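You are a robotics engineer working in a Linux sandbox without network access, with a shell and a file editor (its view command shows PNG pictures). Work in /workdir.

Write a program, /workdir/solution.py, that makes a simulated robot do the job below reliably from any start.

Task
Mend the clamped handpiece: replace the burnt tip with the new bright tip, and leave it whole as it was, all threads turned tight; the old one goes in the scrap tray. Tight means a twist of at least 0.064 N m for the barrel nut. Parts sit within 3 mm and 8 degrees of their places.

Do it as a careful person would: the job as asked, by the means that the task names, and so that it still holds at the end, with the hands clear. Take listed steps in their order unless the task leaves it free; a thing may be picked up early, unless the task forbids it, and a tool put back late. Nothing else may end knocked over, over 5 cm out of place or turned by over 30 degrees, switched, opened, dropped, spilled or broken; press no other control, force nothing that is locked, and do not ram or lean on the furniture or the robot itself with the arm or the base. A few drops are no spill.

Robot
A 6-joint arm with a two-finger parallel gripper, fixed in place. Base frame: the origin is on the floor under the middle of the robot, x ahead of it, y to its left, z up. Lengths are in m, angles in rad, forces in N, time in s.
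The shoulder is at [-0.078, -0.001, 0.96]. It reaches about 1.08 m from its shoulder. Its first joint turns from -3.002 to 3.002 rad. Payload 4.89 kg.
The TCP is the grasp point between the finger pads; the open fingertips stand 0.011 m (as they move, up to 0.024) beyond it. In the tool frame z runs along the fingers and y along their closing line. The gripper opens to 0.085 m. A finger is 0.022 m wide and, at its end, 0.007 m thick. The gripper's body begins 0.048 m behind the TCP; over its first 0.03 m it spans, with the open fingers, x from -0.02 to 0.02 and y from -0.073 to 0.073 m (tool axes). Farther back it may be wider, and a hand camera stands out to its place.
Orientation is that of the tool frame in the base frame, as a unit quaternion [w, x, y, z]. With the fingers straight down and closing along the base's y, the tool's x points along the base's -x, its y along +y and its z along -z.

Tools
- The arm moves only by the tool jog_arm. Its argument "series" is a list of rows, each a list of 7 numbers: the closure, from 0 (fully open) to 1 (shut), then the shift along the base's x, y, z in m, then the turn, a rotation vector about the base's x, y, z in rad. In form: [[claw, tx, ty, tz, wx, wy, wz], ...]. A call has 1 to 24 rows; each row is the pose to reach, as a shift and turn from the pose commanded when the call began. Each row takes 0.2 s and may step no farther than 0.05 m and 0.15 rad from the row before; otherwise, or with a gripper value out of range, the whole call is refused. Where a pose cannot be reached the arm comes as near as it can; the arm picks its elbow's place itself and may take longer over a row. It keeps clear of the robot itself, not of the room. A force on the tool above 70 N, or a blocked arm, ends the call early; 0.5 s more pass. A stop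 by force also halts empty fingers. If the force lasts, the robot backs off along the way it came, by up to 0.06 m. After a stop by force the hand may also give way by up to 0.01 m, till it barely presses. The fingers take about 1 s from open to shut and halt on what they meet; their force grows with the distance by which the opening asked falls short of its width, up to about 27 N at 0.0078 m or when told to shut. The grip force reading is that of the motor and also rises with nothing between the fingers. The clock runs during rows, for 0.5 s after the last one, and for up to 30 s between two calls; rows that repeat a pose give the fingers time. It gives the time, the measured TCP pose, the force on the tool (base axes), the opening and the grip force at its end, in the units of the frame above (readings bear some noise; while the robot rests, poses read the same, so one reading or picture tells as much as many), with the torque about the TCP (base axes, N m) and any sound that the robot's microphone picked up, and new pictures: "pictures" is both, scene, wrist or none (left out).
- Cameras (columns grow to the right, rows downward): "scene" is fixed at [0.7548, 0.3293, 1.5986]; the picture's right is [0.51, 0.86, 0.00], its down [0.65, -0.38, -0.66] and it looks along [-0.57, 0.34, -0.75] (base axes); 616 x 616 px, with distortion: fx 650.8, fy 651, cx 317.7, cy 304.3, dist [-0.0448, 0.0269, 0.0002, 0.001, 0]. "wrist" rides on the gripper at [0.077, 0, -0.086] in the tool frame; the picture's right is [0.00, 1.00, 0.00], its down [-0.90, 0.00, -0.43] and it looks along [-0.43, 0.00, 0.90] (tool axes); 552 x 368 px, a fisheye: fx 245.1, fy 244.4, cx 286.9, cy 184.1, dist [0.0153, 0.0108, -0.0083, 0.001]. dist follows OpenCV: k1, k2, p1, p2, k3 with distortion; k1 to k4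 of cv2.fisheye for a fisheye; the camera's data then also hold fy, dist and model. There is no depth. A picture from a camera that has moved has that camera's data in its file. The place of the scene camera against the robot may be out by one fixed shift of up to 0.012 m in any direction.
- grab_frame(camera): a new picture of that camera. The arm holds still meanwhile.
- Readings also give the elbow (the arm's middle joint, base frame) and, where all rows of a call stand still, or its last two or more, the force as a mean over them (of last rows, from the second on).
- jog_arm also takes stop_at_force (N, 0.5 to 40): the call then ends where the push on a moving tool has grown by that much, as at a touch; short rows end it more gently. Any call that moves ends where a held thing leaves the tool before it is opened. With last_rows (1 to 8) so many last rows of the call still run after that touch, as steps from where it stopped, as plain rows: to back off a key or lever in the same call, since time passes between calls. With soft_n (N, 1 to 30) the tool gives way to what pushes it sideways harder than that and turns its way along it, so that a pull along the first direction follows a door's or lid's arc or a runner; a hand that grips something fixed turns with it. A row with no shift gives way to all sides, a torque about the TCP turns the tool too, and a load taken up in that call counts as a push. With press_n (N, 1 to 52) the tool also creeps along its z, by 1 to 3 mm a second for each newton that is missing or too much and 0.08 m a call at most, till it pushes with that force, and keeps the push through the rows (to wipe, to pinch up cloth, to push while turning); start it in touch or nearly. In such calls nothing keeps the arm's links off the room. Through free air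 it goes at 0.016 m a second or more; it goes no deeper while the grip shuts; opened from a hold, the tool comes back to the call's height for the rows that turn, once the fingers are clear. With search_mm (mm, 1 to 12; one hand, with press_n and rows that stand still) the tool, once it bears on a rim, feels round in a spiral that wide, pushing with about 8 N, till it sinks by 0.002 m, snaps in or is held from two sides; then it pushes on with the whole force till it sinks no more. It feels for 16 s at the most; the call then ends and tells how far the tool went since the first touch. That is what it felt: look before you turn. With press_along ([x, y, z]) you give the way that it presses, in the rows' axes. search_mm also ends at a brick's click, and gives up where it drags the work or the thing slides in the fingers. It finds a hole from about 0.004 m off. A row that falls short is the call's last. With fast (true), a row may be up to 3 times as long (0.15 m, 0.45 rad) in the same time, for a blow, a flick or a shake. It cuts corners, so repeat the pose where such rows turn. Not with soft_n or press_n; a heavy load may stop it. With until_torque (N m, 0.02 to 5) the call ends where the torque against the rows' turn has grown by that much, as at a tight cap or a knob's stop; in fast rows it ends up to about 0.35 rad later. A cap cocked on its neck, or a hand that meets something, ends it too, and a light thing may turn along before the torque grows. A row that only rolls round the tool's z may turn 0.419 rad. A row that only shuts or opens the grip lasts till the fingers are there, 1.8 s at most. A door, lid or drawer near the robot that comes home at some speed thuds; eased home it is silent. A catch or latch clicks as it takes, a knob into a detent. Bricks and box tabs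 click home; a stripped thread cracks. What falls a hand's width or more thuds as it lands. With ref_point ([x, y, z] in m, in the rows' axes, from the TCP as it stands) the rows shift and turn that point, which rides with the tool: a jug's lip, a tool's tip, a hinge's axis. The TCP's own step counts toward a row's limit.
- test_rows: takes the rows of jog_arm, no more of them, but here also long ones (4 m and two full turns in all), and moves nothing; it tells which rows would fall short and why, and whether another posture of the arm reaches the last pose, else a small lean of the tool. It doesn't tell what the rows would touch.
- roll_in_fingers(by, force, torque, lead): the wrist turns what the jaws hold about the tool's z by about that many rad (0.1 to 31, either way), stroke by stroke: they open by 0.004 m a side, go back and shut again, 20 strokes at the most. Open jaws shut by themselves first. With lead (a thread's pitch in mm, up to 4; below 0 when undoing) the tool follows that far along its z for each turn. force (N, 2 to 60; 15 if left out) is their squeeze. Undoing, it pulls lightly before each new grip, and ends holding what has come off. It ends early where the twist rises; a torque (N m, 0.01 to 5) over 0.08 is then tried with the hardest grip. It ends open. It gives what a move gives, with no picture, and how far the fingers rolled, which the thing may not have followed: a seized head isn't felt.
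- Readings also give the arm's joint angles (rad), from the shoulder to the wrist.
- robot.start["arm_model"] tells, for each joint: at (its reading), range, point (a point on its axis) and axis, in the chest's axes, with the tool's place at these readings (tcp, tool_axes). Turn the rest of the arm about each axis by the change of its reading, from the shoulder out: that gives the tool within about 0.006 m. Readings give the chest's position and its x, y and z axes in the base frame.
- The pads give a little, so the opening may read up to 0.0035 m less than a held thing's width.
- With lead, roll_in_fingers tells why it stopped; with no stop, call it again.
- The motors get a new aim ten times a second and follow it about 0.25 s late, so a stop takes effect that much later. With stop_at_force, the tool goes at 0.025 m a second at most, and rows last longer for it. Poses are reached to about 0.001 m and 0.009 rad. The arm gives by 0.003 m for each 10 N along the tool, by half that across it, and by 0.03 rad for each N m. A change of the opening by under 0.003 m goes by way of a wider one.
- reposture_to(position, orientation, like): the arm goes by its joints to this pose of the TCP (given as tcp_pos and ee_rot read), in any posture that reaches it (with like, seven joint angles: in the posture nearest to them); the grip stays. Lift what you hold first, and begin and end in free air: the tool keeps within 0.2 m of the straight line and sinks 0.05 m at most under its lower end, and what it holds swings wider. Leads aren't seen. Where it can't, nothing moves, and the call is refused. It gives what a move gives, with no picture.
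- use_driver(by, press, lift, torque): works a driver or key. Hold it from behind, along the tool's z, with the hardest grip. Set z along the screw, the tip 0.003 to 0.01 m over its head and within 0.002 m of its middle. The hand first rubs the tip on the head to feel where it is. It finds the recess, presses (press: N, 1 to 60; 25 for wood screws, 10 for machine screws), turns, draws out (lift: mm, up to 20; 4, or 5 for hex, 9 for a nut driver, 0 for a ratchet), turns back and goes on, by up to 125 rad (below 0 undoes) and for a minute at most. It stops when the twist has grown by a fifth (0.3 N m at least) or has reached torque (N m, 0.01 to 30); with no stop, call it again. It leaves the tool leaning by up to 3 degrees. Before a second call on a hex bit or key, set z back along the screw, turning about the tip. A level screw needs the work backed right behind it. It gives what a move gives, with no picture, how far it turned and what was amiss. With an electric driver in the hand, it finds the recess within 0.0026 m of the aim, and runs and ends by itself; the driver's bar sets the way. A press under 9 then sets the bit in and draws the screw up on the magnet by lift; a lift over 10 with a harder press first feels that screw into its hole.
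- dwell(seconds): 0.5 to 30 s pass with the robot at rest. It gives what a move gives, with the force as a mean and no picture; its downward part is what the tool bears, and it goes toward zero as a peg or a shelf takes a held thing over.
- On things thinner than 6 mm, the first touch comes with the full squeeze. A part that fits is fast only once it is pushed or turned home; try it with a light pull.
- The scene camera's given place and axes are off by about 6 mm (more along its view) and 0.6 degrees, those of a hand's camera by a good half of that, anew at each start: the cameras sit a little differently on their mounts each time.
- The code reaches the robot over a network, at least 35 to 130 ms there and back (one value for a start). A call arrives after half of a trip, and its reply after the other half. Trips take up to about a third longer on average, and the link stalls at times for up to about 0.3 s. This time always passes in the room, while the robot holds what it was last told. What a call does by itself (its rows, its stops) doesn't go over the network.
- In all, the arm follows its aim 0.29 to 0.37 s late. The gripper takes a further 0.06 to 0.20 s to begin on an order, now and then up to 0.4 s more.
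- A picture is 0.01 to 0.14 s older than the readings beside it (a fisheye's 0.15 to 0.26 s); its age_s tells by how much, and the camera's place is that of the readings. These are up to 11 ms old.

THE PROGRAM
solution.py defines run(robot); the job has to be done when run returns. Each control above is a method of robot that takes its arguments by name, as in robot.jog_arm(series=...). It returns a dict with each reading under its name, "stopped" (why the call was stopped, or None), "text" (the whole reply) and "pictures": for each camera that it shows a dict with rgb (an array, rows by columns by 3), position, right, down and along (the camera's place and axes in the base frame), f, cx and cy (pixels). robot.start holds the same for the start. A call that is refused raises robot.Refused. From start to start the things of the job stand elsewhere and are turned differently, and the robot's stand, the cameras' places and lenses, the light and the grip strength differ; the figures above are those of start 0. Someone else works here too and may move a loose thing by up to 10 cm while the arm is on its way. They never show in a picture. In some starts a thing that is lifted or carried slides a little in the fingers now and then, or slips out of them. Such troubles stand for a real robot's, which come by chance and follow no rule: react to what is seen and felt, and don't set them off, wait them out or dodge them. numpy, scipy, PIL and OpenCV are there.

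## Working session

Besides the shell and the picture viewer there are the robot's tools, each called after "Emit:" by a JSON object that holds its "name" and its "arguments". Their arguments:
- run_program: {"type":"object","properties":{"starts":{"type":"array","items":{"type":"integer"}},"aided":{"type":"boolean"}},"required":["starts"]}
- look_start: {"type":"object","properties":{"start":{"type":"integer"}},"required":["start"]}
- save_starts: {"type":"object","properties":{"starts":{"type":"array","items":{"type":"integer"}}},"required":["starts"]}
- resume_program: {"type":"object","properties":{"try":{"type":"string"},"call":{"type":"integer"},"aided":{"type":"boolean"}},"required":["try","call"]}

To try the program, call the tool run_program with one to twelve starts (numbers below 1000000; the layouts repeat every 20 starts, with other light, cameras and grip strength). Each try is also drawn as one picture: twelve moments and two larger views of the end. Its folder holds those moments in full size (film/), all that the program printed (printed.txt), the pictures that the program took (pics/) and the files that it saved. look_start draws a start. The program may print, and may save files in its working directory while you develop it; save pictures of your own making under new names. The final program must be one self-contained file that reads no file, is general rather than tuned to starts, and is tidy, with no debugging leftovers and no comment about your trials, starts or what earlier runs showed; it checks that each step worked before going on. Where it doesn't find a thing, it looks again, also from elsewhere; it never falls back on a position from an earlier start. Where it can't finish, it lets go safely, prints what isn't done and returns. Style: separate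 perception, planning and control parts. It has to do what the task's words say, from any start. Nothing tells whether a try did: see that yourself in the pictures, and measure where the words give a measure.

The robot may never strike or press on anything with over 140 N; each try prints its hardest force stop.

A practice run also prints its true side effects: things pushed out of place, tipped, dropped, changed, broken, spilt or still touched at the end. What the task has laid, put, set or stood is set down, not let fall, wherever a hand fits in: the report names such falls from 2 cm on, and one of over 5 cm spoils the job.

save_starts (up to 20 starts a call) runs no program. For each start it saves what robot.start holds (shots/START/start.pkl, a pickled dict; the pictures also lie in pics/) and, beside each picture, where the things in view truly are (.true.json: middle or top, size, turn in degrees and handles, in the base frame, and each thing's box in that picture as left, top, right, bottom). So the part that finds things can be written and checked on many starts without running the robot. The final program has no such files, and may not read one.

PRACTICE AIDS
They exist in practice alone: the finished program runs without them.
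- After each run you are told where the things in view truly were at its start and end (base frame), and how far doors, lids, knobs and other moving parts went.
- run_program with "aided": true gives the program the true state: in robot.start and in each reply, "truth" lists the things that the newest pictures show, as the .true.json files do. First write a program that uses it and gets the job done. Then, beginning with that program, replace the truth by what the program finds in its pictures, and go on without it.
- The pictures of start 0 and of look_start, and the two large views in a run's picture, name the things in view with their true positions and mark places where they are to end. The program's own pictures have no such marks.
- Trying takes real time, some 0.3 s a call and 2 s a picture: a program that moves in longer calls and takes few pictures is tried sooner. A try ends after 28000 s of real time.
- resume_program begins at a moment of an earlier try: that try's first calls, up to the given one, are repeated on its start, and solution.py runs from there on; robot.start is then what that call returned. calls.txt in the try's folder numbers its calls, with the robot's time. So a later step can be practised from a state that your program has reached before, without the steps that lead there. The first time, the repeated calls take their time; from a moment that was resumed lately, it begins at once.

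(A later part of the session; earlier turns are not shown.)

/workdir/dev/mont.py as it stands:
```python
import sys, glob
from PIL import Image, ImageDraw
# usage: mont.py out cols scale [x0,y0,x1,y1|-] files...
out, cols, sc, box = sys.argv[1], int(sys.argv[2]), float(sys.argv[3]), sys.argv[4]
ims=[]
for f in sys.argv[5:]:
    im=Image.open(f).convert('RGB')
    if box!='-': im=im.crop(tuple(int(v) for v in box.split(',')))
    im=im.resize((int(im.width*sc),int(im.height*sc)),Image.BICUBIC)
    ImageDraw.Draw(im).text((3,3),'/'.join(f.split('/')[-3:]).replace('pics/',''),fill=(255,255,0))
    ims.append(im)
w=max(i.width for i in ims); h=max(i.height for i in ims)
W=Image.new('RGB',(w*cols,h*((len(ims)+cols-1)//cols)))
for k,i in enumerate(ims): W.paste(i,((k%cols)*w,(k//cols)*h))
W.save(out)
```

View /tmp/m.png

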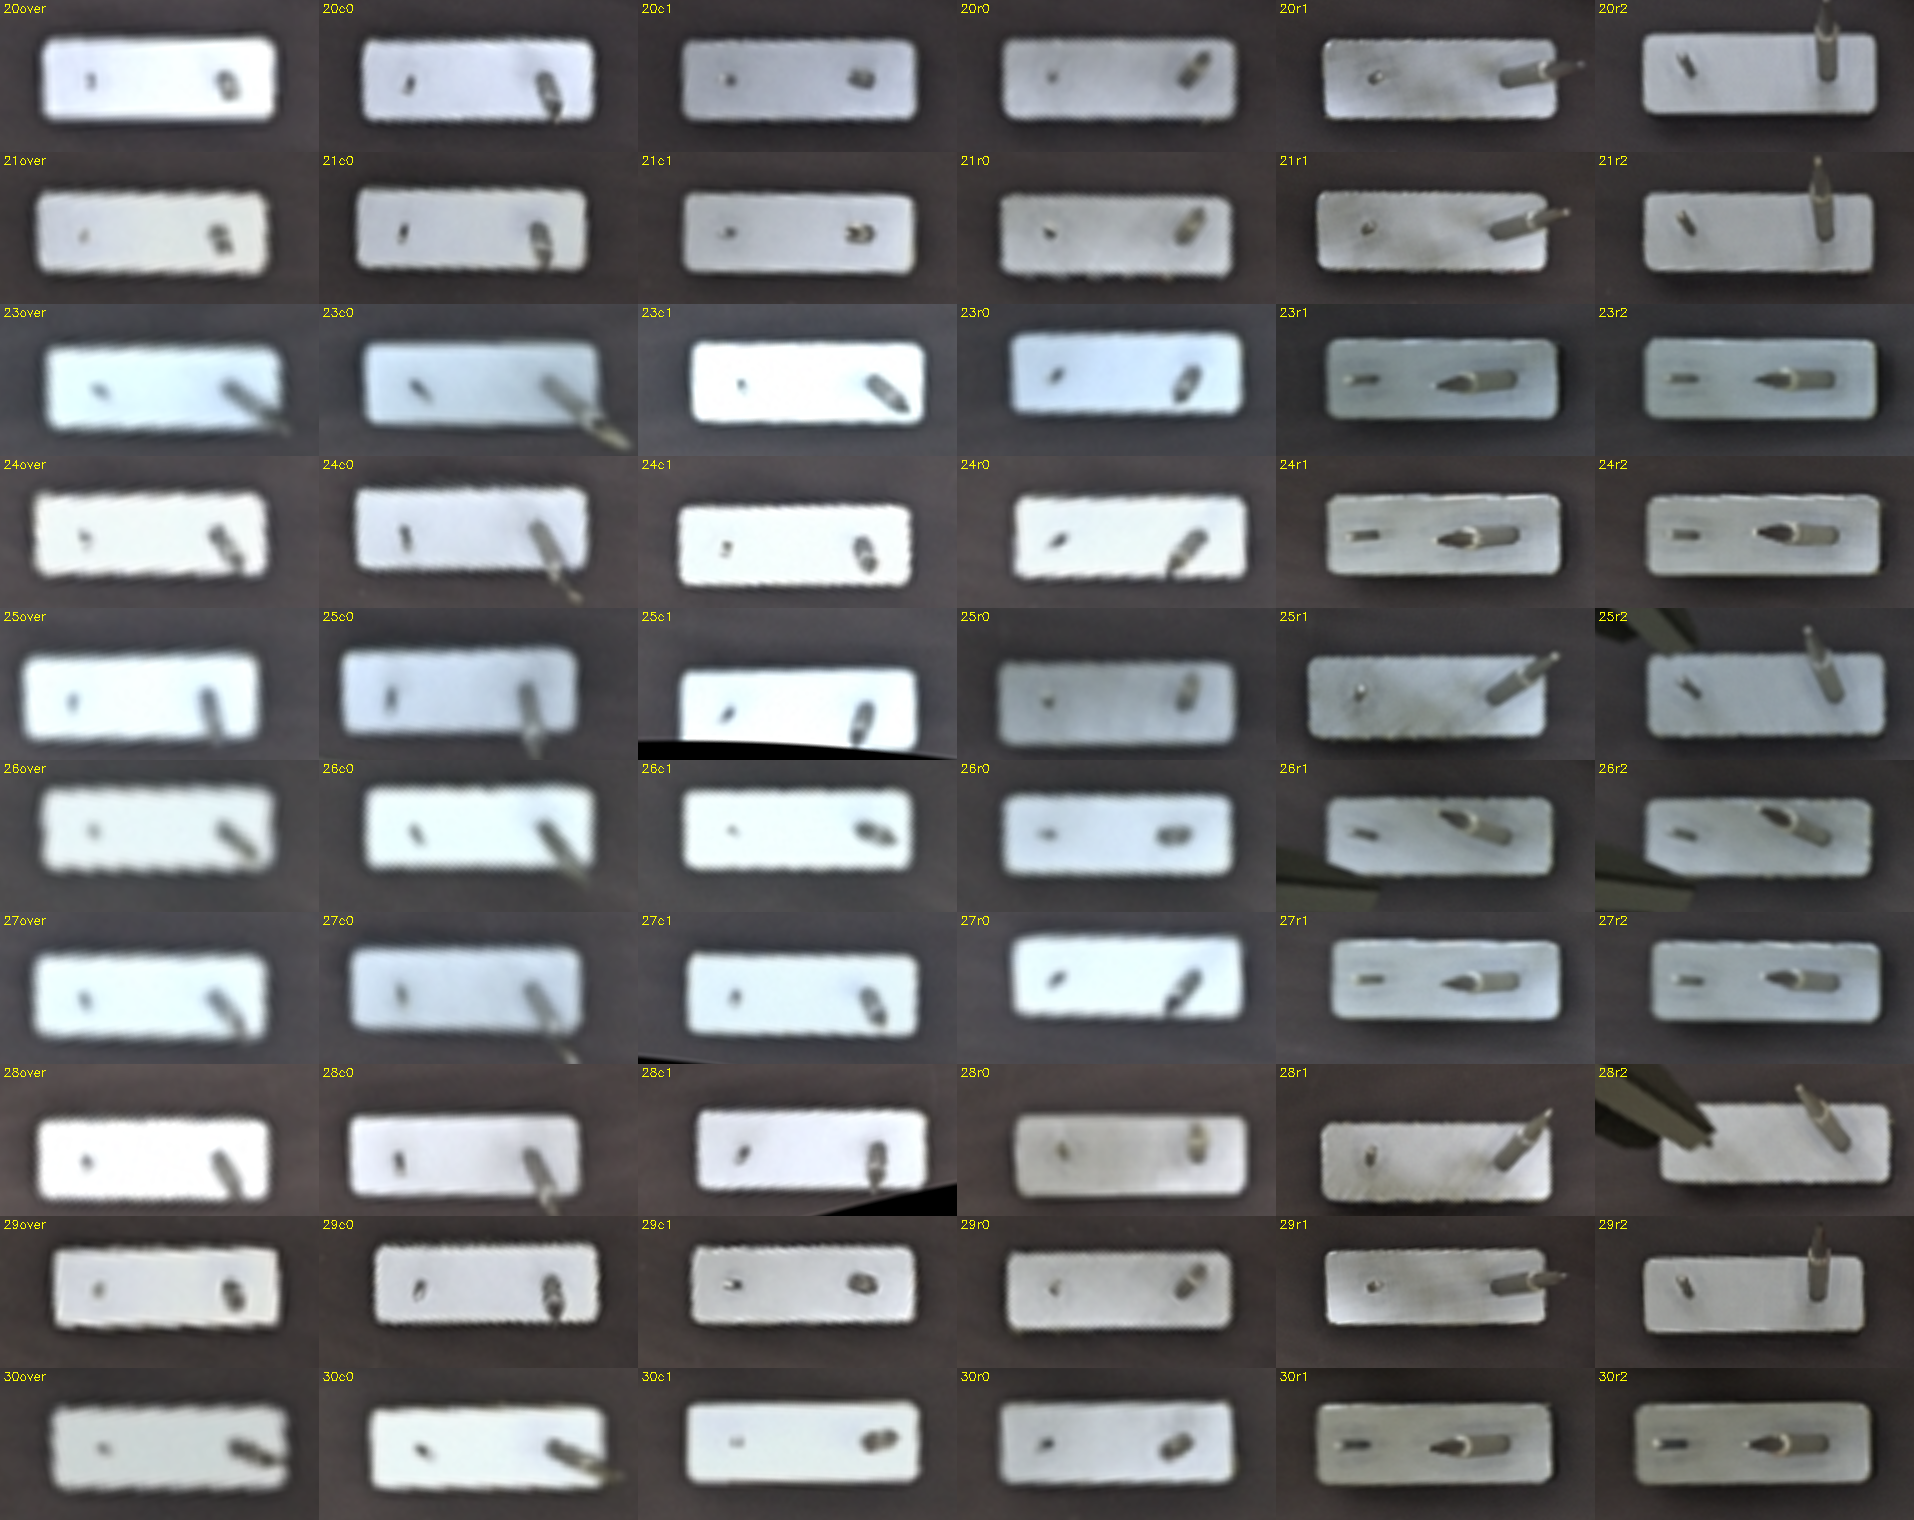

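```bash
cd /workdir; ls runs/007_start2/pics/*.png runs/012_start2/pics/*.png runs/013_start2/pics/*.png runs/006_start2/pics/*.png| xargs -n1 basename | tr '\n' ' '; python3 dev/mont.py /tmp/m.png 6 1.3 160,40,410,290 runs/006_start2/pics/*wrist.png runs/007_start2/pics/*wrist.png runs/009_start2/pics/*wrist.png runs/012_start2/pics/*wrist.png
```

```text
029_wrist.png 031_wrist.png 033_wrist.png 035_wrist.png 038_wrist.png 040_wrist.png 041_scene.png 048_wrist.png 051_wrist.png 053_wrist.png 059_wrist.png 062_wrist.png 064_wrist.png 066_wrist.png 068_wrist.png 070_wrist.png 071_scene.png 118_wrist.png 120_wrist.png 129_wrist.png 138_wrist.png 142_wrist.png 146_wrist.png 149_wrist.png 152_wrist.png 154_wrist.png 183_wrist.png 212_wrist.png 241_wrist.png 270_wrist.png 299_wrist.png 327_wrist.png 
```

View /tmp/m.png

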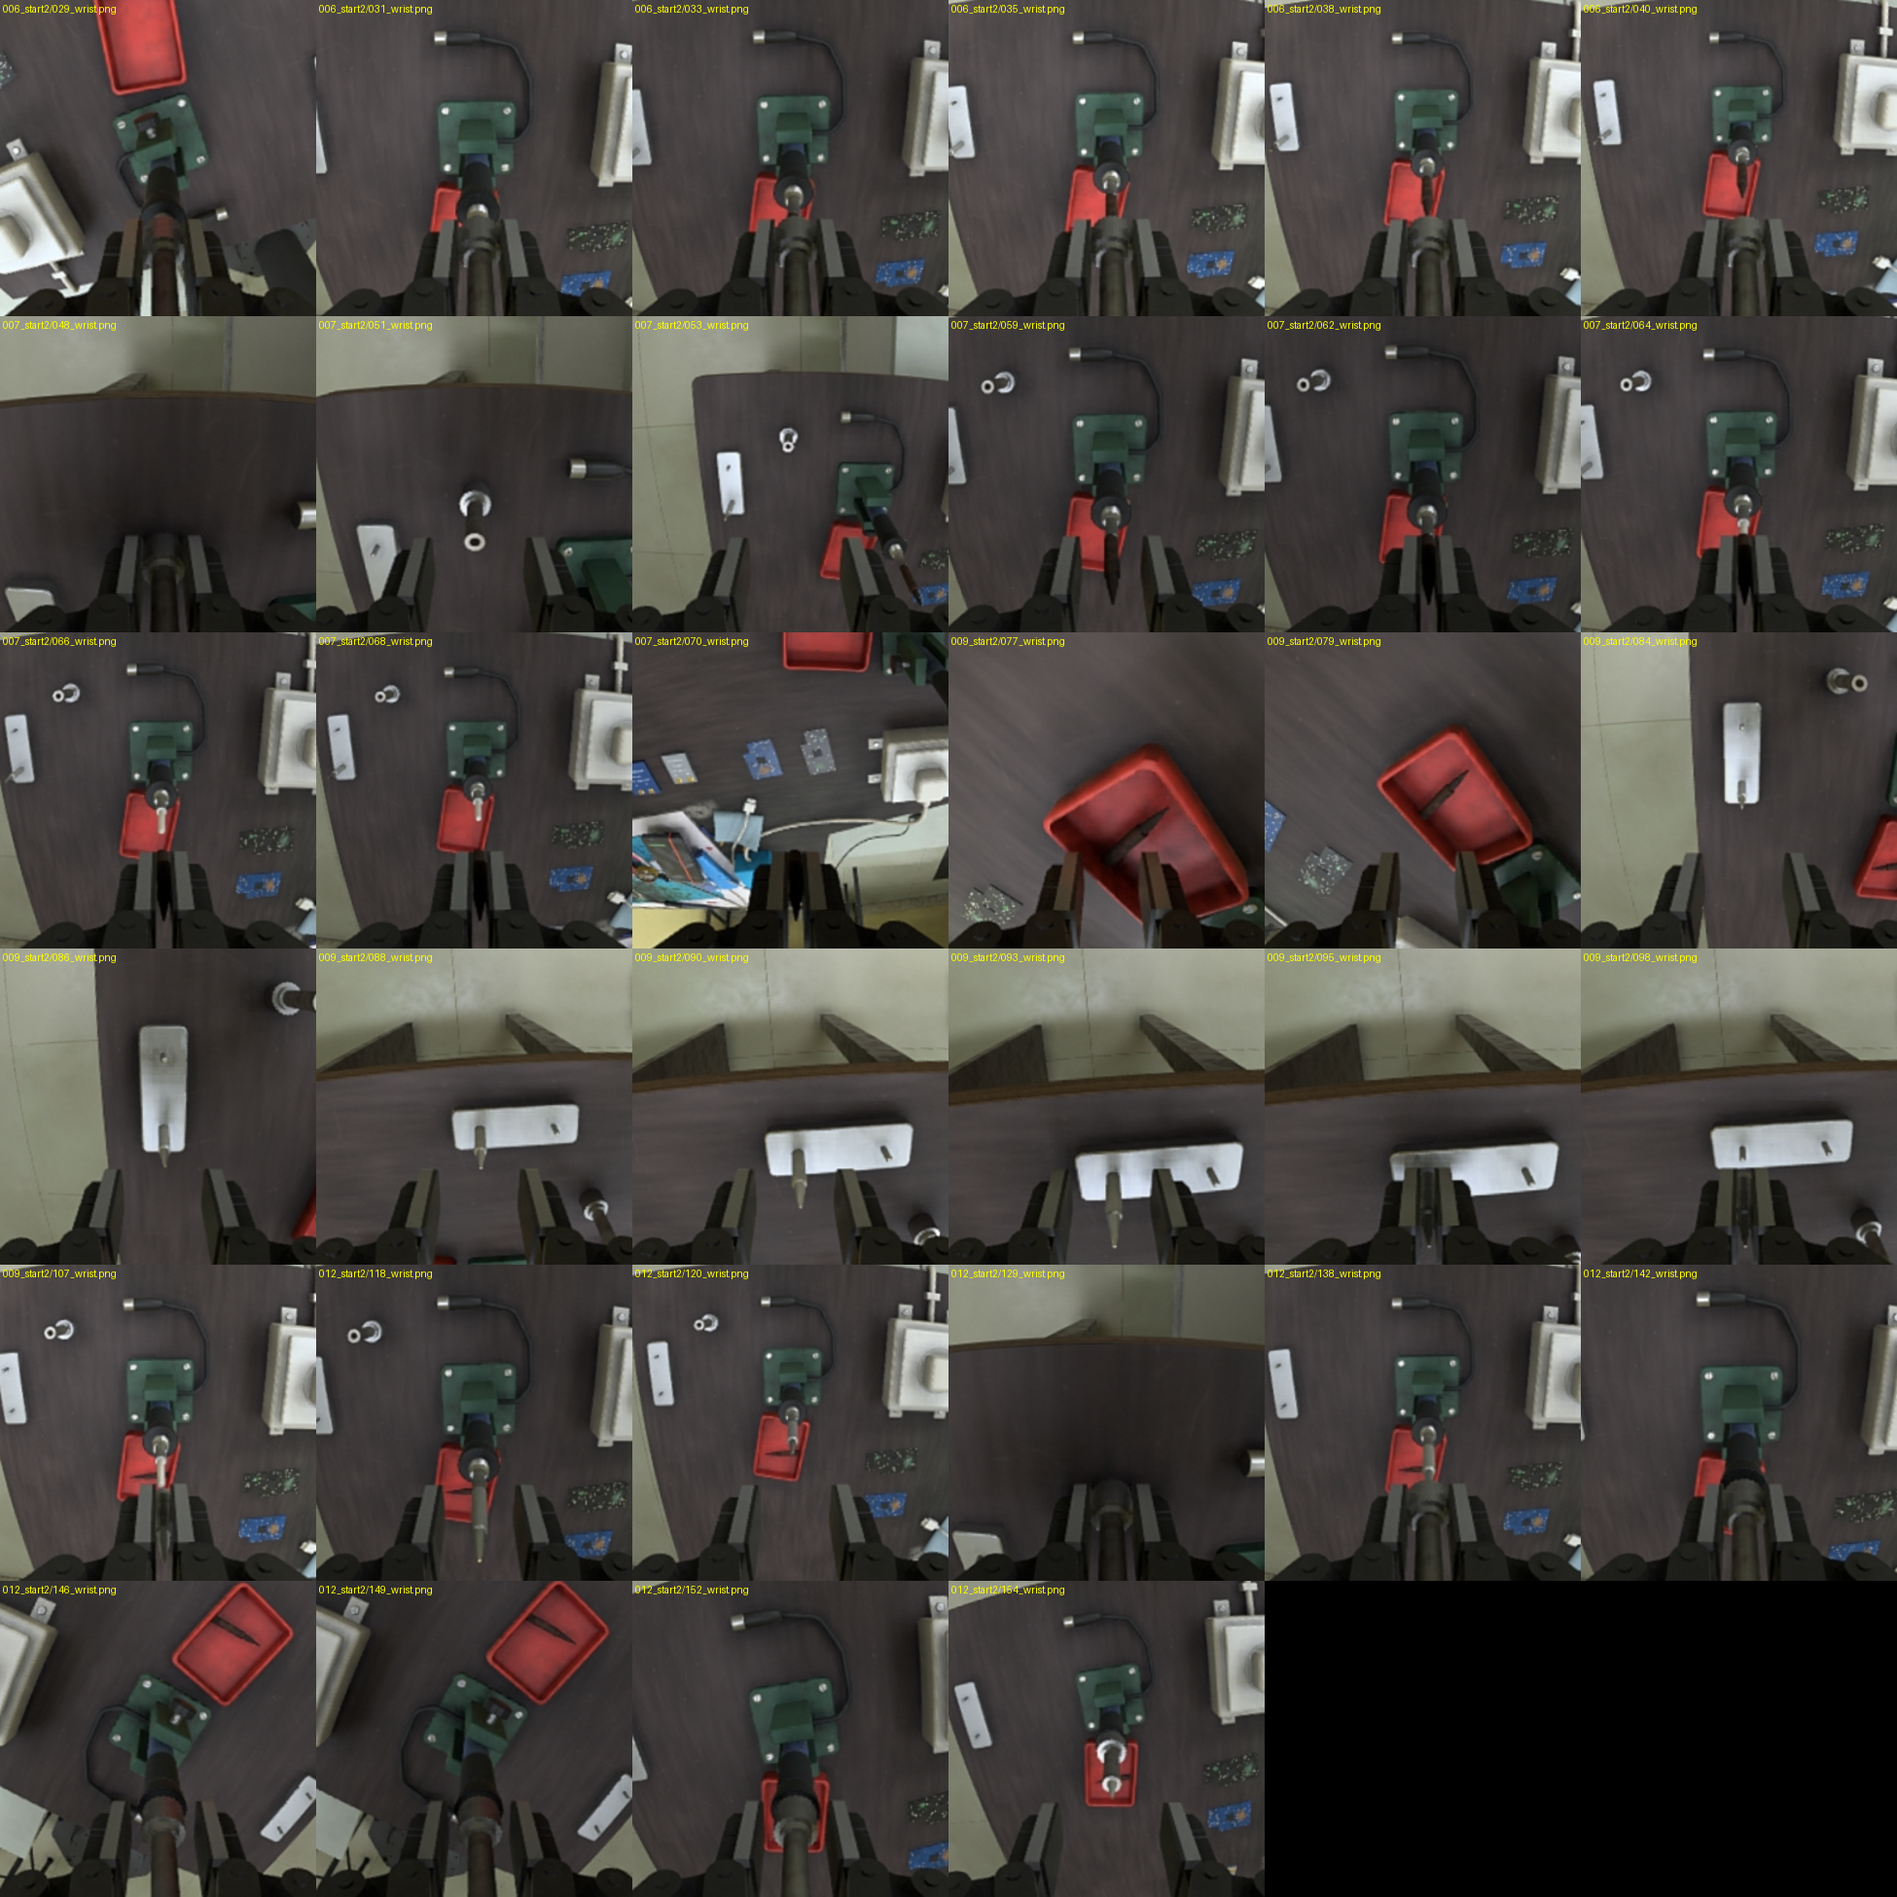

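```bash
cd /workdir; for r in 003 004 005 006; do echo == $r; cut -c1-420 runs/${r}_start2/printed.txt | grep -v truth | head -30; done; cat runs/005_start2/calls.txt | cut -c1-150| head -40
```

```text
== 003
move | t 3.1 p [0.7183, 0.1908, 1.1024] q [-0.001, 0.0, 1.0, -0.002] F [-0.2, -0.1, 0.0] T [-0.03, 0.01, 0.01] w 0.085 ff 0.0 stop None
move | t 4.8 p [0.7203, 0.1903, 0.9918] q [0.0, 0.0, 1.0, 0.0] F [0.6, 0.0, -0.5] T [0.03, 0.0, 0.0] w 0.085 ff 0.0 stop None
move | t 7.3 p [0.7195, 0.1897, 0.9896] q [0.0, -0.388, 0.922, 0.001] F [-0.5, 0.5, 0.3] T [-0.01, 0.01, -0.02] w 0.085 ff 0.0 stop None
move | t 9.7 p [0.7199, 0.1899, 0.9907] q [0.0, 0.718, -0.697, -0.001] F [0.5, -0.5, 0.3] T [-0.02, 0.02, -0.02] w 0.085 ff 0.0 stop None
move | t 12.2 p [0.7202, 0.1896, 0.9903] q [0.001, 0.931, -0.365, 0.0] F [0.3, 0.0, -0.1] T [-0.01, -0.03, 0.01] w 0.085 ff 0.0 stop None
move | t 14.2 p [0.7193, 0.1906, 0.9904] q [0.002, 1.0, 0.003, -0.001] F [0.8, 0.0, 0.1] T [0.0, -0.01, 0.0] w 0.085 ff 0.0 stop None
move | t 15.2 p [0.7197, 0.192, 0.9908] q [0.002, 1.0, 0.003, -0.001] F [0.6, 0.3, 0.1] T [-0.01, -0.01, 0.02] w 0.085 ff 0.0 stop None
move | t 17.6 p [0.7198, 0.192, 0.9897] q [0.001, 0.923, -0.385, -0.001] F [0.4, 0.1, -0.5] T [-0.01, -0.02, 0.0] w 0.085 ff 0.1 stop None
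move | t 20.0 p [0.7205, 0.1913, 0.9899] q [0.001, -0.699, 0.715, 0.001] F [-0.2, 0.8, -0.8] T [-0.01, 0.0, 0.0] w 0.085 ff 0.1 stop None
move | t 23.5 p [0.7199, 0.1915, 0.9904] q [0.004, 1.0, 0.004, 0.001] F [0.4, -0.2, 0.7] T [0.01, -0.04, -0.01] w 0.085 ff 0.0 stop None
repeat
hold | t 24.9 p [0.7198, 0.1915, 0.9906] q [0.004, 1.0, 0.004, 0.001] F [-0.9, -0.5, 0.6] T [-0.01, 0.0, 0.03] w 0.085 ff 0.1 stop None
hold | t 26.3 p [0.7198, 0.1915, 0.9906] q [0.004, 1.0, 0.004, 0.001] F [-0.1, -0.7, 0.1] T [0.01, 0.03, 0.02] w 0.085 ff 0.0 stop None
hold | t 27.6 p [0.7198, 0.1915, 0.9906] q [0.004, 1.0, 0.004, 0.001] F [-0.3, -0.3, -0.3] T [0.01, -0.01, 0.02] w 0.085 ff 0.1 stop None
small
[0.0005, 0, 0] | t 28.9 p [0.7206, 0.1924, 0.9896] q [0.004, 1.0, 0.004, 0.001] F [-0.1, -1.1, 0.7] T [-0.03, 0.0, 0.03] w 0.085 ff 0.1 stop None
   err [ 0.1  2.4 -0.4]
[0.0005, 0, 0] | t 30.2 p [0.7206, 0.1924, 0.9896] q [0.004, 1.0, 0.004, 0.001] F [0.4, -0.1, -0.6] T [0.0, -0.02, 0.01] w 0.085 ff 0.0 stop None
   err [-0.4  2.4 -0.4]
[0.0005, 0, 0] | t 31.6 p [0.7213, 0.193, 0.9897] q [0.004, 1.0, 0.004, 0.001] F [0.8, -0.5, 0.3] T [0.02, -0.03, 0.01] w 0.085 ff 0.0 stop None
   err [-0.2  3.  -0.3]
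[0, 0.0005, 0] | t 32.9 p [0.7213, 0.193, 0.9897] q [0.004, 1.0, 0.004, 0.001] F [0.2, 0.0, -0.2] T [-0.02, 0.0, -0.02] w 0.085 ff 0.1 stop None
   err [-0.2  2.5 -0.3]
[0, 0.0005, 0] | t 34.2 p [0.7221, 0.1924, 0.9895] q [0.004, 1.0, 0.004, 0.001] F [0.6, 0.2, 0.7] T [0.01, 0.02, -0.02] w 0.085 ff 0.1 stop None
   err [ 0.6  1.4 -0.5]
[0, -0.0005, 0] | t 35.5 p [0.7221, 0.1924, 0.9895] q [0.004, 1.0, 0.004, 0.001] F [0.4, 0.2, -0.1] T [0.01, 0.06, 0.0] w 0.085 ff 0.0 stop None
   err [ 0.6  1.9 -0.5]
[-0.0005, 0, 0] | t 36.9 p [0.7212, 0.1931, 0.9895] q [0.004, 1.0, 0.004, 0.001] F [0.3, 0.1, -0.8] T [-0.02, -0.02, 0.01] w 0.085 ff 0.1 stop None
   err [ 0.2  2.6 -0.5]
[0.002, 0, 0] | t 38.2 p [0.7225, 0.1929, 0.9896] q [0.004, 1.0, 0.004, 0.001] F [0.3, 0.0, -0.1] T [-0.01, -0.02, 0.0] w 0.085 ff 0.0 stop None
== 004
first err [-1.5  0.8  2.4] [-2.  2.  0.] [0.086, 0.438, 0.0, 1.133, 1.569, 1.573, 0.086] 3.2
p err [-0.7 -0.3  0.3] [0. 0. 0.] [0.084, 0.449, 0.0, 1.251, 1.7, 1.571, 0.084] 4.8
x.2 err [-0.3 -1.   0.4] [0. 0. 0.] [0.082, 0.449, 0.0, 1.251, 1.7, 1.571, 0.082] 5.7
x.2 err [-0.5 -1.   0.4] [0. 0. 0.] [0.082, 0.449, 0.0, 1.251, 1.7, 1.571, 0.082] 6.6
x.2 err [-0.7 -1.1 -0.5] [0. 0. 0.] [0.082, 0.45, 0.0, 1.253, 1.702, 1.571, 0.082] 7.6
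x.2 err [-1.  -1.1 -0.4] [0. 0. 0.] [0.082, 0.449, 0.0, 1.253, 1.702, 1.571, 0.082] 8.5
x.2 err [-0.4 -0.3  0.4] [0. 0. 0.] [0.084, 0.452, 0.0, 1.248, 1.698, 1.571, 0.084] 9.4
x.2 err [-0.5 -0.3  0.3] [0. 0. 0.] [0.084, 0.452, 0.0, 1.248, 1.698, 1.571, 0.084] 10.4
x.2 err [ 0.   0.3 -0.7] [0. 0. 0.] [0.084, 0.454, 0.0, 1.246, 1.7, 1.571, 0.084] 11.3
x.2 err [-0.3  0.2 -0.6] [0. 0. 0.] [0.084, 0.454, 0.0, 1.246, 1.7, 1.571, 0.084] 12.2
y.2 err [-0.3  0.  -0.6] [0. 0. 0.] [0.084, 0.454, 0.0, 1.246, 1.7, 1.571, 0.084] 13.2
y.2 err [ 0.3  0.8 -0.7] [0. 0. 0.] [0.086, 0.456, 0.0, 1.243, 1.698, 1.571, 0.086] 14.1
y.2 err [ 0.3  0.5 -0.6] [0. 0. 0.] [0.086, 0.456, 0.0, 1.243, 1.698, 1.571, 0.086] 15.0
y.2 err [ 0.3  0.3 -0.7] [0. 0. 0.] [0.086, 0.456, 0.0, 1.243, 1.698, 1.571, 0.086] 15.9
y.2 err [ 0.3  0.1 -0.6] [0. 0. 0.] [0.086, 0.456, 0.0, 1.243, 1.698, 1.571, 0.086] 16.9
y.2 err [-0.2  0.7 -0.5] [0. 0. 0.] [0.087, 0.456, 0.0, 1.244, 1.7, 1.571, 0.087] 17.8
y.2 err [-0.9 -0.4  0.6] [0. 0. 0.] [0.086, 0.452, 0.0, 1.246, 1.698, 1.571, 0.086] 18.7
y.2 err [ 0.5 -0.5 -0.8] [0. 0. 0.] [0.086, 0.456, 0.0, 1.243, 1.698, 1.571, 0.086] 19.6
z1 err [ 0.5 -0.7 -0.4] [0. 0. 0.] [0.086, 0.456, 0.0, 1.244, 1.702, 1.571, 0.086] 20.6
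z1 err [ 0.5 -0.5 -0.6] [0. 0. 0.] [0.086, 0.457, 0.0, 1.248, 1.703, 1.571, 0.086] 21.5
z1 err [-0.3  0.2  0.5] [0. 0. 0.] [0.086, 0.456, 0.0, 1.25, 1.705, 1.571, 0.086] 22.4
z1 err [ 0.   0.1 -0.3] [0. 0. 0.] [0.086, 0.456, 0.0, 1.253, 1.709, 1.571, 0.086] 23.4
z1 err [-0.2 -0.  -0.3] [0. 0. 0.] [0.086, 0.457, 0.0, 1.255, 1.71, 1.571, 0.086] 24.3
z1 err [-0.8 -0.5  0.6] [0. 0. 0.] [0.086, 0.454, 0.0, 1.258, 1.712, 1.571, 0.086] 25.2
z1 err [-0.8 -0.7 -0.1] [0. 0. 0.] [0.086, 0.456, 0.0, 1.262, 1.716, 1.571, 0.086] 26.1
z1 err [-0.2  0.2  0.7] [0. 0. 0.] [0.086, 0.457, 0.0, 1.258, 1.716, 1.571, 0.086] 27.1
z3 err [-0.1  0.1 -0.5] [0. 0. 0.] [0.086, 0.459, 0.0, 1.267, 1.724, 1.571, 0.086] 28.0
z3 err [-0.1  0.2  0.7] [0. 0. 0.] [0.086, 0.459, 0.0, 1.271, 1.73, 1.571, 0.086] 28.9
z3 err [-0.8  0.8  0.6] [0. 0. 0.] [0.087, 0.459, 0.0, 1.279, 1.738, 1.571, 0.087] 29.9
z3 err [0.  1.4 0.1] [0. 0. 0.] [0.089, 0.464, 0.0, 1.281, 1.745, 1.571, 0.089] 30.8
== 005
move 3.3 p [0.718, 0.1907, 1.0521] q [0.0, 0.0, 1.0, 0.0] F [0.0, -0.6, 0.5] T [-0.01, -0.01, 0.0] w 0.0427 0.0
servo 4.4 p [0.7215, 0.1886, 0.9881] q [0.0, 0.0, 1.0, 0.0] F [0.3, 0.4, -0.1] T [0.0, 0.04, 0.02] w 0.0427 0.0
servo 5.3 p [0.72, 0.1904, 0.9901] q [0.0, 0.0, 1.0, 0.0] F [0.0, -0.2, -0.2] T [-0.02, 0.0, 0.03] w 0.0427 0.1
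servo 6.5 p [0.7185, 0.188, 0.9121] q [0.0, 0.0, 1.0, 0.0] F [-0.9, -0.5, 0.3] T [-0.01, -0.02, 0.02] w 0.0427 0.1
servo 7.4 p [0.7201, 0.1911, 0.9122] q [0.0, 0.0, 1.0, 0.0] F [0.3, 0.9, 0.4] T [0.02, -0.01, 0.01] w 0.0427 0.0
servo 8.3 p [0.7202, 0.1896, 0.9132] q [0.0, 0.0, 1.0, 0.0] F [-0.8, -0.9, -0.1] T [0.02, -0.02, 0.01] w 0.0427 0.1
grip 10.4 p [0.7202, 0.19, 0.9132] q [0.0, 0.0, 1.0, 0.001] F [0.07, 1.05, 0.1] T [0.05, 0.02, 0.02] w 0.0173 27.8
roll 74.1 p [0.7199, 0.1902, 0.9154] q [0.001, 0.033, 0.999, -0.004] F [-0.17, 0.1, 0.1] T [-0.01, 0.03, -0.03] w 0.0265 0.0 fingers rolled: -12.497 strokes: 6
clock: 74.1
tcp_pos: [0.7199, 0.1902, 0.9154]
ee_rot: [0.001, 0.033, 0.999, -0.004]
wrist_force: [0.3, 0.0, 0.2]
mean force: [-0.17, 0.1, 0.1]
torque: [-0.01, 0.03, -0.03]
gripper_width: 0.0265
finger_force: 0.0
joint angles: [0.087, 0.543, 0.0, 1.468, 2.009, 1.58, 0.154]
elbow: [0.2751, 0.0252, 1.3221]
chest position: [-0.0001, 0.0, 0.96]
chest axes: [[1.0, 0.0, 0.0], [0.0, 1.0, 0.0], [0.0, 0.0, 1.0]]
fingers rolled: -12.497
strokes: 6
roll 138.0 p [0.7203, 0.1902, 0.9173] q [-0.002, 0.066, 0.998, -0.006] F [0.0, -0.08, -0.11] T [0.02, 0.01, 0.02] w 0.0265 0.2 fingers rolled: -12.497 strokes: 6
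clock: 138.0
tcp_pos: [0.7203, 0.1902, 0.9173]
ee_rot: [-0.002, 0.066, 0.998, -0.006]
wrist_force: [0.9, 0.6, 0.3]
mean force: [0.0, -0.08, -0.11]
torque: [0.02, 0.01, 0.02]
gripper_width: 0.0265
== 006
servo 203.0 p [0.7192, 0.1902, 0.9167] q [0.0, 0.0, 1.0, -0.001] F [-0.8, -0.6, 0.7] T [-0.01, 0.0, -0.01] w 0.0263 0.0
servo 203.9 p [0.7197, 0.1909, 0.9176] q [0.0, 0.0, 1.0, -0.001] F [1.0, 0.2, -0.4] T [0.0, -0.04, -0.02] w 0.0263 0.0
servo 204.9 p [0.7207, 0.1887, 0.9191] q [0.0, 0.0, 1.0, -0.001] F [0.1, -0.4, 0.2] T [-0.02, 0.01, 0.04] w 0.0263 0.1
servo 205.8 p [0.7198, 0.1908, 0.9169] q [0.0, 0.0, 1.0, -0.001] F [-0.4, 0.1, -0.1] T [-0.03, -0.03, -0.04] w 0.0263 0.0
servo 206.7 p [0.7207, 0.1897, 0.9179] q [0.0, 0.0, 1.0, -0.001] F [-0.4, 0.4, -0.4] T [0.0, -0.01, -0.01] w 0.0263 0.1
servo 207.6 p [0.7196, 0.1893, 0.9177] q [0.0, 0.0, 1.0, 0.005] F [0.3, 0.0, -0.1] T [0.0, 0.0, -0.01] w 0.0263 0.0
roll 216.5 p [0.7206, 0.1893, 0.9228] q [-0.004, 0.985, -0.174, -0.002] F [-0.8, 0.5, -0.4] T [-0.04, -0.01, -0.03] w 0.0182 27.8 fingers rolled: -2.793 strokes: 2 stopped: it has come off its thread and is still held
move 221.7 p [0.7192, 0.1905, 0.9315] q [-0.001, -0.002, 1.0, 0.002] F [0.7, 0.01, -0.22] T [-0.02, -0.01, -0.01] w 0.0182 27.6
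move 223.8 p [0.7197, 0.1908, 0.9493] q [0.002, 0.003, 1.0, -0.002] F [0.07, -0.41, -0.24] T [0.0, 0.02, 0.0] w 0.0182 27.8
move 226.1 p [0.7199, 0.1892, 0.9692] q [0.0, -0.002, 1.0, 0.002] F [-0.12, -0.35, 0.06] T [0.01, 0.01, 0.01] w 0.0182 28.0
move 228.3 p [0.7211, 0.1896, 0.9901] q [-0.003, -0.002, 1.0, -0.001] F [-0.1, 0.01, 0.2] T [-0.03, 0.0, -0.03] w 0.0182 27.9
move 230.4 p [0.7199, 0.1901, 1.0108] q [0.002, 0.002, 1.0, -0.001] F [-0.05, 0.07, -0.05] T [-0.04, 0.03, 0.01] w 0.0182 27.9
1 3.3 s jog_arm
2 4.4 s jog_arm
3 5.3 s jog_arm
4 6.5 s jog_arm
5 7.4 s jog_arm
6 8.3 s jog_arm
7 8.4 s grab_frame
8 10.4 s jog_arm
9 10.5 s grab_frame
10 74.1 s roll_in_fingers
11 74.2 s grab_frame
12 138.0 s roll_in_fingers
13 138.1 s grab_frame
14 202.0 s roll_in_fingers
15 202.1 s grab_frame
```

```bash
cd /workdir; for r in 009 011 012; do echo == $r; sed -n '/^def run/,$p' runs/${r}_start2/solution.py;  cut -c1-480 runs/${r}_start2/printed.txt | grep -v -e truth -e ^servo | head -40; done
```

```text
== 009
def run(robot):
    a = Arm(robot, 1)
    x, y = .72, .19
    tx, ty = 0.804, 0.176
    u = np.array([np.cos(np.radians(-100)), np.sin(np.radians(-100)), 0])   # lean toward u
    R = Rot.from_rotvec(np.cross([0, 0, 1], u) * 0.3) * down(2.3)
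    zt = R.apply([0, 0, 1])
    foot = np.array([tx, ty, 0.7655]) - 0.02 * u + [0.004, 0, 0]
    g = foot - 0.036 * zt
    a.move([g[0], g[1], 1.01], down(2.3))
    a.move([g[0], g[1], 0.95], R)
    a.move(g + [0, 0, 0.008], R, step=0.02, hold=1); a.shot('scene')
    a.move(g + [0, 0, -0.004], step=0.0005, stop_at_force=2)
    a.grip(0.72); a.shot()
    a.move(a.pos - 0.05 * zt, step=0.01, hold=2); a.shot()
    a.move([a.pos[0], a.pos[1], 1.0], R)
    bx, by = 0.734, 0.037
    a.move([bx, by, 1.0], down(0), claw=0.6)
    a.move([bx, by, 0.90], down(0), hold=2); a.shot()
    a.move([bx, by, 0.85], down(0), hold=2); a.shot()
    a.move([bx, by, 0.85], down(1.5), hold=2); a.shot()
    a.move([bx, by, 0.82], down(1.5), hold=2); a.shot()
    a.servo([bx, by, 0.80], down(1.5)); a.shot()
    a.grip(1.0); a.shot()
    a.move([bx, by, 0.83], step=0.003, hold=2); a.shot()
    a.move([bx, by, 1.0], down(1.5))
    a.move([x, y, 1.0], down(0))
    a.servo([x, y, 0.972], down(0)); a.shot()
    a.save()
move 265.9 p [0.809, 0.1845, 1.0103] q [0.0, 0.914, -0.406, 0.003] F [0.1, -0.5, -0.1] T [-0.03, -0.03, 0.03] w 0.0064 27.3
move 267.2 p [0.8104, 0.1863, 0.9522] q [-0.146, 0.902, -0.404, -0.036] F [0.9, 0.0, -0.5] T [0.02, -0.05, -0.02] w 0.0064 27.5
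move 269.8 p [0.8088, 0.1852, 0.806] q [-0.143, 0.903, -0.404, -0.037] F [-0.4, 0.3, 0.8] T [0.02, 0.02, -0.01] w 0.0064 27.5
move 274.1 p [0.8103, 0.1853, 0.799] q [-0.142, 0.902, -0.405, -0.037] F [-0.8, -1.0, -0.3] T [0.0, 0.02, -0.02] w 0.0064 27.5 stopped in row 18: the force on the tool changed by as much as was asked; the commanded pose now lies on the row's line, as far along as the tool got
grip 275.9 p [0.8104, 0.1854, 0.7991] q [-0.142, 0.902, -0.405, -0.037] F [-0.02, -0.11, 0.0] T [-0.02, -0.03, -0.01] w 0.024 0.0
move 278.3 p [0.8088, 0.1708, 0.8468] q [-0.142, 0.902, -0.405, -0.037] F [-0.34, 0.05, 0.09] T [0.01, -0.03, 0.01] w 0.024 0.1
move 280.2 p [0.8075, 0.1686, 0.9996] q [-0.145, 0.902, -0.404, -0.036] F [0.1, 0.0, -0.3] T [0.03, -0.02, 0.04] w 0.024 0.1
move 284.3 p [0.735, 0.039, 0.9997] q [0.002, -0.001, 1.0, -0.001] F [-0.3, -0.3, -0.2] T [-0.01, 0.02, 0.0] w 0.0341 0.0
move 286.0 p [0.7328, 0.0379, 0.9006] q [0.001, -0.002, 1.0, -0.001] F [0.29, 0.13, -0.46] T [0.01, 0.02, 0.02] w 0.0341 0.1
move 287.7 p [0.7337, 0.0361, 0.8502] q [-0.002, 0.003, 1.0, 0.003] F [0.25, 0.16, -0.24] T [-0.03, 0.01, -0.01] w 0.0341 0.2
move 291.1 p [0.7341, 0.0365, 0.8503] q [0.002, -0.683, 0.73, -0.002] F [-0.29, 0.07, -0.32] T [-0.02, 0.02, 0.0] w 0.0341 0.0
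move 292.6 p [0.7357, 0.037, 0.8203] q [-0.002, -0.683, 0.731, 0.002] F [-0.09, -0.15, -0.45] T [0.01, -0.01, 0.02] w 0.0341 0.1
grip 296.6 p [0.7342, 0.0373, 0.7992] q [0.001, -0.681, 0.732, -0.001] F [-0.14, 0.14, 0.12] T [0.02, -0.01, 0.02] w 0.0064 27.6
move 300.1 p [0.7329, 0.0354, 0.8286] q [0.001, -0.681, 0.732, -0.001] F [0.11, 0.11, 0.49] T [0.0, 0.01, -0.02] w 0.0064 27.1
move 301.9 p [0.7333, 0.0349, 1.005] q [-0.001, -0.681, 0.732, 0.001] F [0.0, -0.1, 0.4] T [0.02, 0.01, -0.01] w 0.0064 27.0
move 304.9 p [0.7219, 0.1913, 0.9962] q [0.002, -0.003, 1.0, -0.001] F [0.2, 0.1, -0.7] T [0.02, 0.0, 0.0] w 0.0064 27.1
== 011
def run(robot):
    a = Arm(robot, 1)
    x, y = .72, .19
    note = a.note
    def go(off, z=0.9675):
        print('OFF', off)
        a.note = lambda r, tag='': (setattr(a,'last',r), r)[1]
        a.servo([x+off[0], y+off[1], z], None, tol=0.0005, tries=8)
        a.note = note
        print('   at', a.pos)
    still = [[1,0,0,0,0,0,0]]
    for off, kw in (((.0025,0), dict(press_n=6, search_mm=4)), ((0,.0025), dict(press_n=6, search_mm=4)), ((.001,0), dict(press_n=4, soft_n=1)), ((0,0), dict(press_n=4))):
        go(off)
        a.jog(still*(3 if 'search_mm' in kw else 20), str(kw), **kw)
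        a.note(robot.dwell(seconds=0.5), 'dwell')
        a.shot()
        a.move([x, y, 0.968], step=0.003)
    a.save()
OFF (0.0025, 0)
   at [0.7222 0.19   0.9684]
{'press_n': 6, 'search_mm': 4} 320.7 p [0.7201, 0.1901, 0.9406] q [-0.003, 0.003, 1.0, -0.004] F [-0.73, -0.39, 3.45] T [0.01, -0.01, 0.0] w 0.0064 27.2 the tool went since the first touch: [-0.0022, 0.0001, -0.024] stopped in row 3: it sank and bears again, or is held from two sides; the commanded pose is now the measured one
dwell 321.8 p [0.7202, 0.1901, 0.9406] q [-0.003, 0.003, 1.0, -0.004] F [0.02, -0.19, 0.33] T [0.02, -0.01, 0.03] w 0.0064 26.7
move 324.6 p [0.7214, 0.189, 0.9674] q [-0.003, 0.003, 1.0, -0.004] F [-0.1, 0.1, 0.1] T [0.0, 0.0, -0.01] w 0.0064 27.5
OFF (0, 0.0025)
   at [0.7198 0.1922 0.9675]
{'press_n': 6, 'search_mm': 4} 332.6 p [0.7202, 0.1901, 0.9407] q [-0.003, 0.003, 1.0, -0.004] F [-0.2, 0.04, 3.38] T [0.03, -0.01, 0.0] w 0.0064 27.2 the tool went since the first touch: [0.0007, -0.0023, -0.024] stopped in row 3: it sank and bears again, or is held from two sides; the commanded pose is now the measured one
dwell 333.7 p [0.7202, 0.1901, 0.9407] q [-0.003, 0.003, 1.0, -0.004] F [0.12, 0.05, 0.24] T [0.0, -0.02, -0.05] w 0.0064 27.2
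move 336.5 p [0.72, 0.1905, 0.9682] q [-0.003, 0.003, 1.0, -0.004] F [0.3, -0.2, -1.0] T [0.02, 0.01, 0.01] w 0.0064 27.4
OFF (0.001, 0)
   at [0.7206 0.1897 0.967 ]
{'press_n': 4, 'soft_n': 1} 343.1 p [0.7203, 0.1901, 0.9407] q [-0.003, 0.004, 1.0, -0.003] F [-0.25, 0.17, 1.11] T [0.03, 0.02, 0.03] w 0.0064 27.3
dwell 344.2 p [0.7203, 0.1901, 0.9407] q [-0.003, 0.004, 1.0, -0.003] F [-0.19, -0.18, 4.57] T [0.04, 0.02, -0.03] w 0.0064 27.5
move 347.1 p [0.7209, 0.1902, 0.9661] q [-0.004, 0.003, 1.0, -0.004] F [-0.3, 0.0, -0.4] T [0.01, 0.01, 0.01] w 0.0064 27.0
OFF (0, 0)
   at [0.7209 0.19   0.9668]
{'press_n': 4} 359.2 p [0.7207, 0.19, 0.9525] q [-0.004, 0.003, 1.0, -0.003] F [-2.09, 1.69, 0.84] T [0.03, 0.05, 0.02] w 0.0064 27.0
dwell 360.3 p [0.7207, 0.19, 0.9524] q [-0.004, 0.003, 1.0, -0.003] F [-2.11, 2.35, 0.87] T [0.07, 0.07, 0.0] w 0.0064 27.5
move 362.4 p [0.7198, 0.1889, 0.968] q [-0.003, 0.003, 1.0, -0.004] F [-0.1, 0.0, -0.4] T [0.03, 0.03, 0.02] w 0.0064 27.7
== 012
def run(robot):
    a = Arm(robot, 1)
    x, y = .7202, .1901
    still = [[1,0,0,0,0,0,0]]
    a.grip(0.65); a.shot()
    a.move([x, y, 1.02], down(0), step=0.02, hold=2); a.shot()
    sx, sy = 0.6557, 0.103
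    a.move([sx, sy, 1.02], down(0), claw=0.5)
    a.move([sx, sy, 0.86], down(0))
    a.servo([sx, sy, 0.7875], down(0))
    a.grip(1.0); a.shot()
    a.move([sx, sy, 1.01], down(0))
    a.move([x, y, 1.01], down(0))
    a.servo([x, y, 0.985], down(0)); a.shot()
    a.move([x, y, 0.965], down(0), step=0.003, stop_at_force=3)
    a.jog(still*3, 'search', press_n=5, search_mm=3); a.shot()
    a.note(robot.dwell(seconds=0.5), 'dwell')
    for k in range(3):
        r = a.note(robot.roll_in_fingers(by=31, force=20, torque=0.1, lead=0.75), 'roll')
        a.shot()
        if r['stopped']: break
    a.move(a.pos + [0, 0, 0.08], claw=0.5, step=0.02, hold=2); a.shot()
    a.save()
grip 322.8 p [0.7203, 0.1903, 0.9406] q [-0.003, 0.003, 1.0, -0.003] F [0.0, -0.09, 0.1] T [-0.03, -0.03, 0.03] w 0.03 0.0
move 324.9 p [0.721, 0.1911, 1.0196] q [0.001, -0.001, 1.0, -0.001] F [-0.06, 0.2, 0.55] T [0.01, -0.01, 0.01] w 0.03 0.1
move 326.3 p [0.6572, 0.1023, 1.0193] q [0.002, -0.001, 1.0, 0.001] F [-0.1, 0.4, -0.5] T [0.01, 0.02, -0.04] w 0.0428 0.1
move 327.8 p [0.6545, 0.1016, 0.8613] q [-0.004, 0.003, 1.0, -0.001] F [0.1, 0.2, 0.2] T [0.02, 0.02, 0.01] w 0.0428 0.1
grip 333.7 p [0.6559, 0.1028, 0.7879] q [0.002, -0.002, 1.0, -0.001] F [0.06, 0.1, 0.12] T [-0.03, -0.01, 0.0] w 0.0181 27.8
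move 335.8 p [0.6563, 0.1033, 1.0053] q [-0.003, 0.003, 1.0, 0.0] F [-0.4, -1.2, -0.1] T [0.03, 0.01, -0.03] w 0.0181 28.0
move 337.1 p [0.7184, 0.1924, 1.0107] q [-0.001, -0.002, 1.0, 0.001] F [0.2, -1.0, -0.4] T [0.0, 0.0, 0.0] w 0.0181 27.6
move 345.2 p [0.7203, 0.1903, 0.9643] q [0.001, -0.002, 1.0, 0.002] F [-0.8, 0.4, 0.2] T [0.06, 0.0, 0.01] w 0.0181 27.6
search 353.6 p [0.7201, 0.1897, 0.9178] q [0.005, -0.002, 1.0, 0.003] F [-0.52, -0.41, 1.72] T [0.0, 0.0, -0.01] w 0.0177 28.0 the tool went since the first touch: [-0.0002, -0.0001, 0.0] stopped in row 3: it sank and bears again, or is held from two sides; the commanded pose is now the measured one
dwell 354.8 p [0.7201, 0.1897, 0.9178] q [0.005, -0.002, 1.0, 0.003] F [0.26, 0.2, -0.16] T [0.01, 0.0, -0.01] w 0.0177 27.7
roll 417.2 p [0.7196, 0.1901, 0.9158] q [0.003, 0.966, 0.259, 0.004] F [-0.02, 0.23, -0.24] T [-0.01, -0.03, -0.02] w 0.027 0.1 fingers rolled: 18.326 strokes: 7
roll 478.0 p [0.7194, 0.19, 0.9136] q [0.007, 0.967, 0.255, 0.004] F [-0.09, -0.16, -0.03] T [-0.01, 0.01, 0.01] w 0.0264 0.1 fingers rolled: 15.708 strokes: 6
roll 511.2 p [0.7199, 0.1901, 0.9136] q [0.007, 0.079, 0.997, -0.005] F [-0.02, 0.01, -0.1] T [0.03, 0.03, 0.02] w 0.0264 0.1 fingers rolled: 3.543 strokes: 4 stopped: the twist at the wrist rose to the torque asked for
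move 513.3 p [0.7193, 0.19, 0.9925] q [0.007, 0.079, 0.997, -0.005] F [0.23, -0.12, 0.26] T [0.04, 0.01, 0.01] w 0.0422 0.0
```

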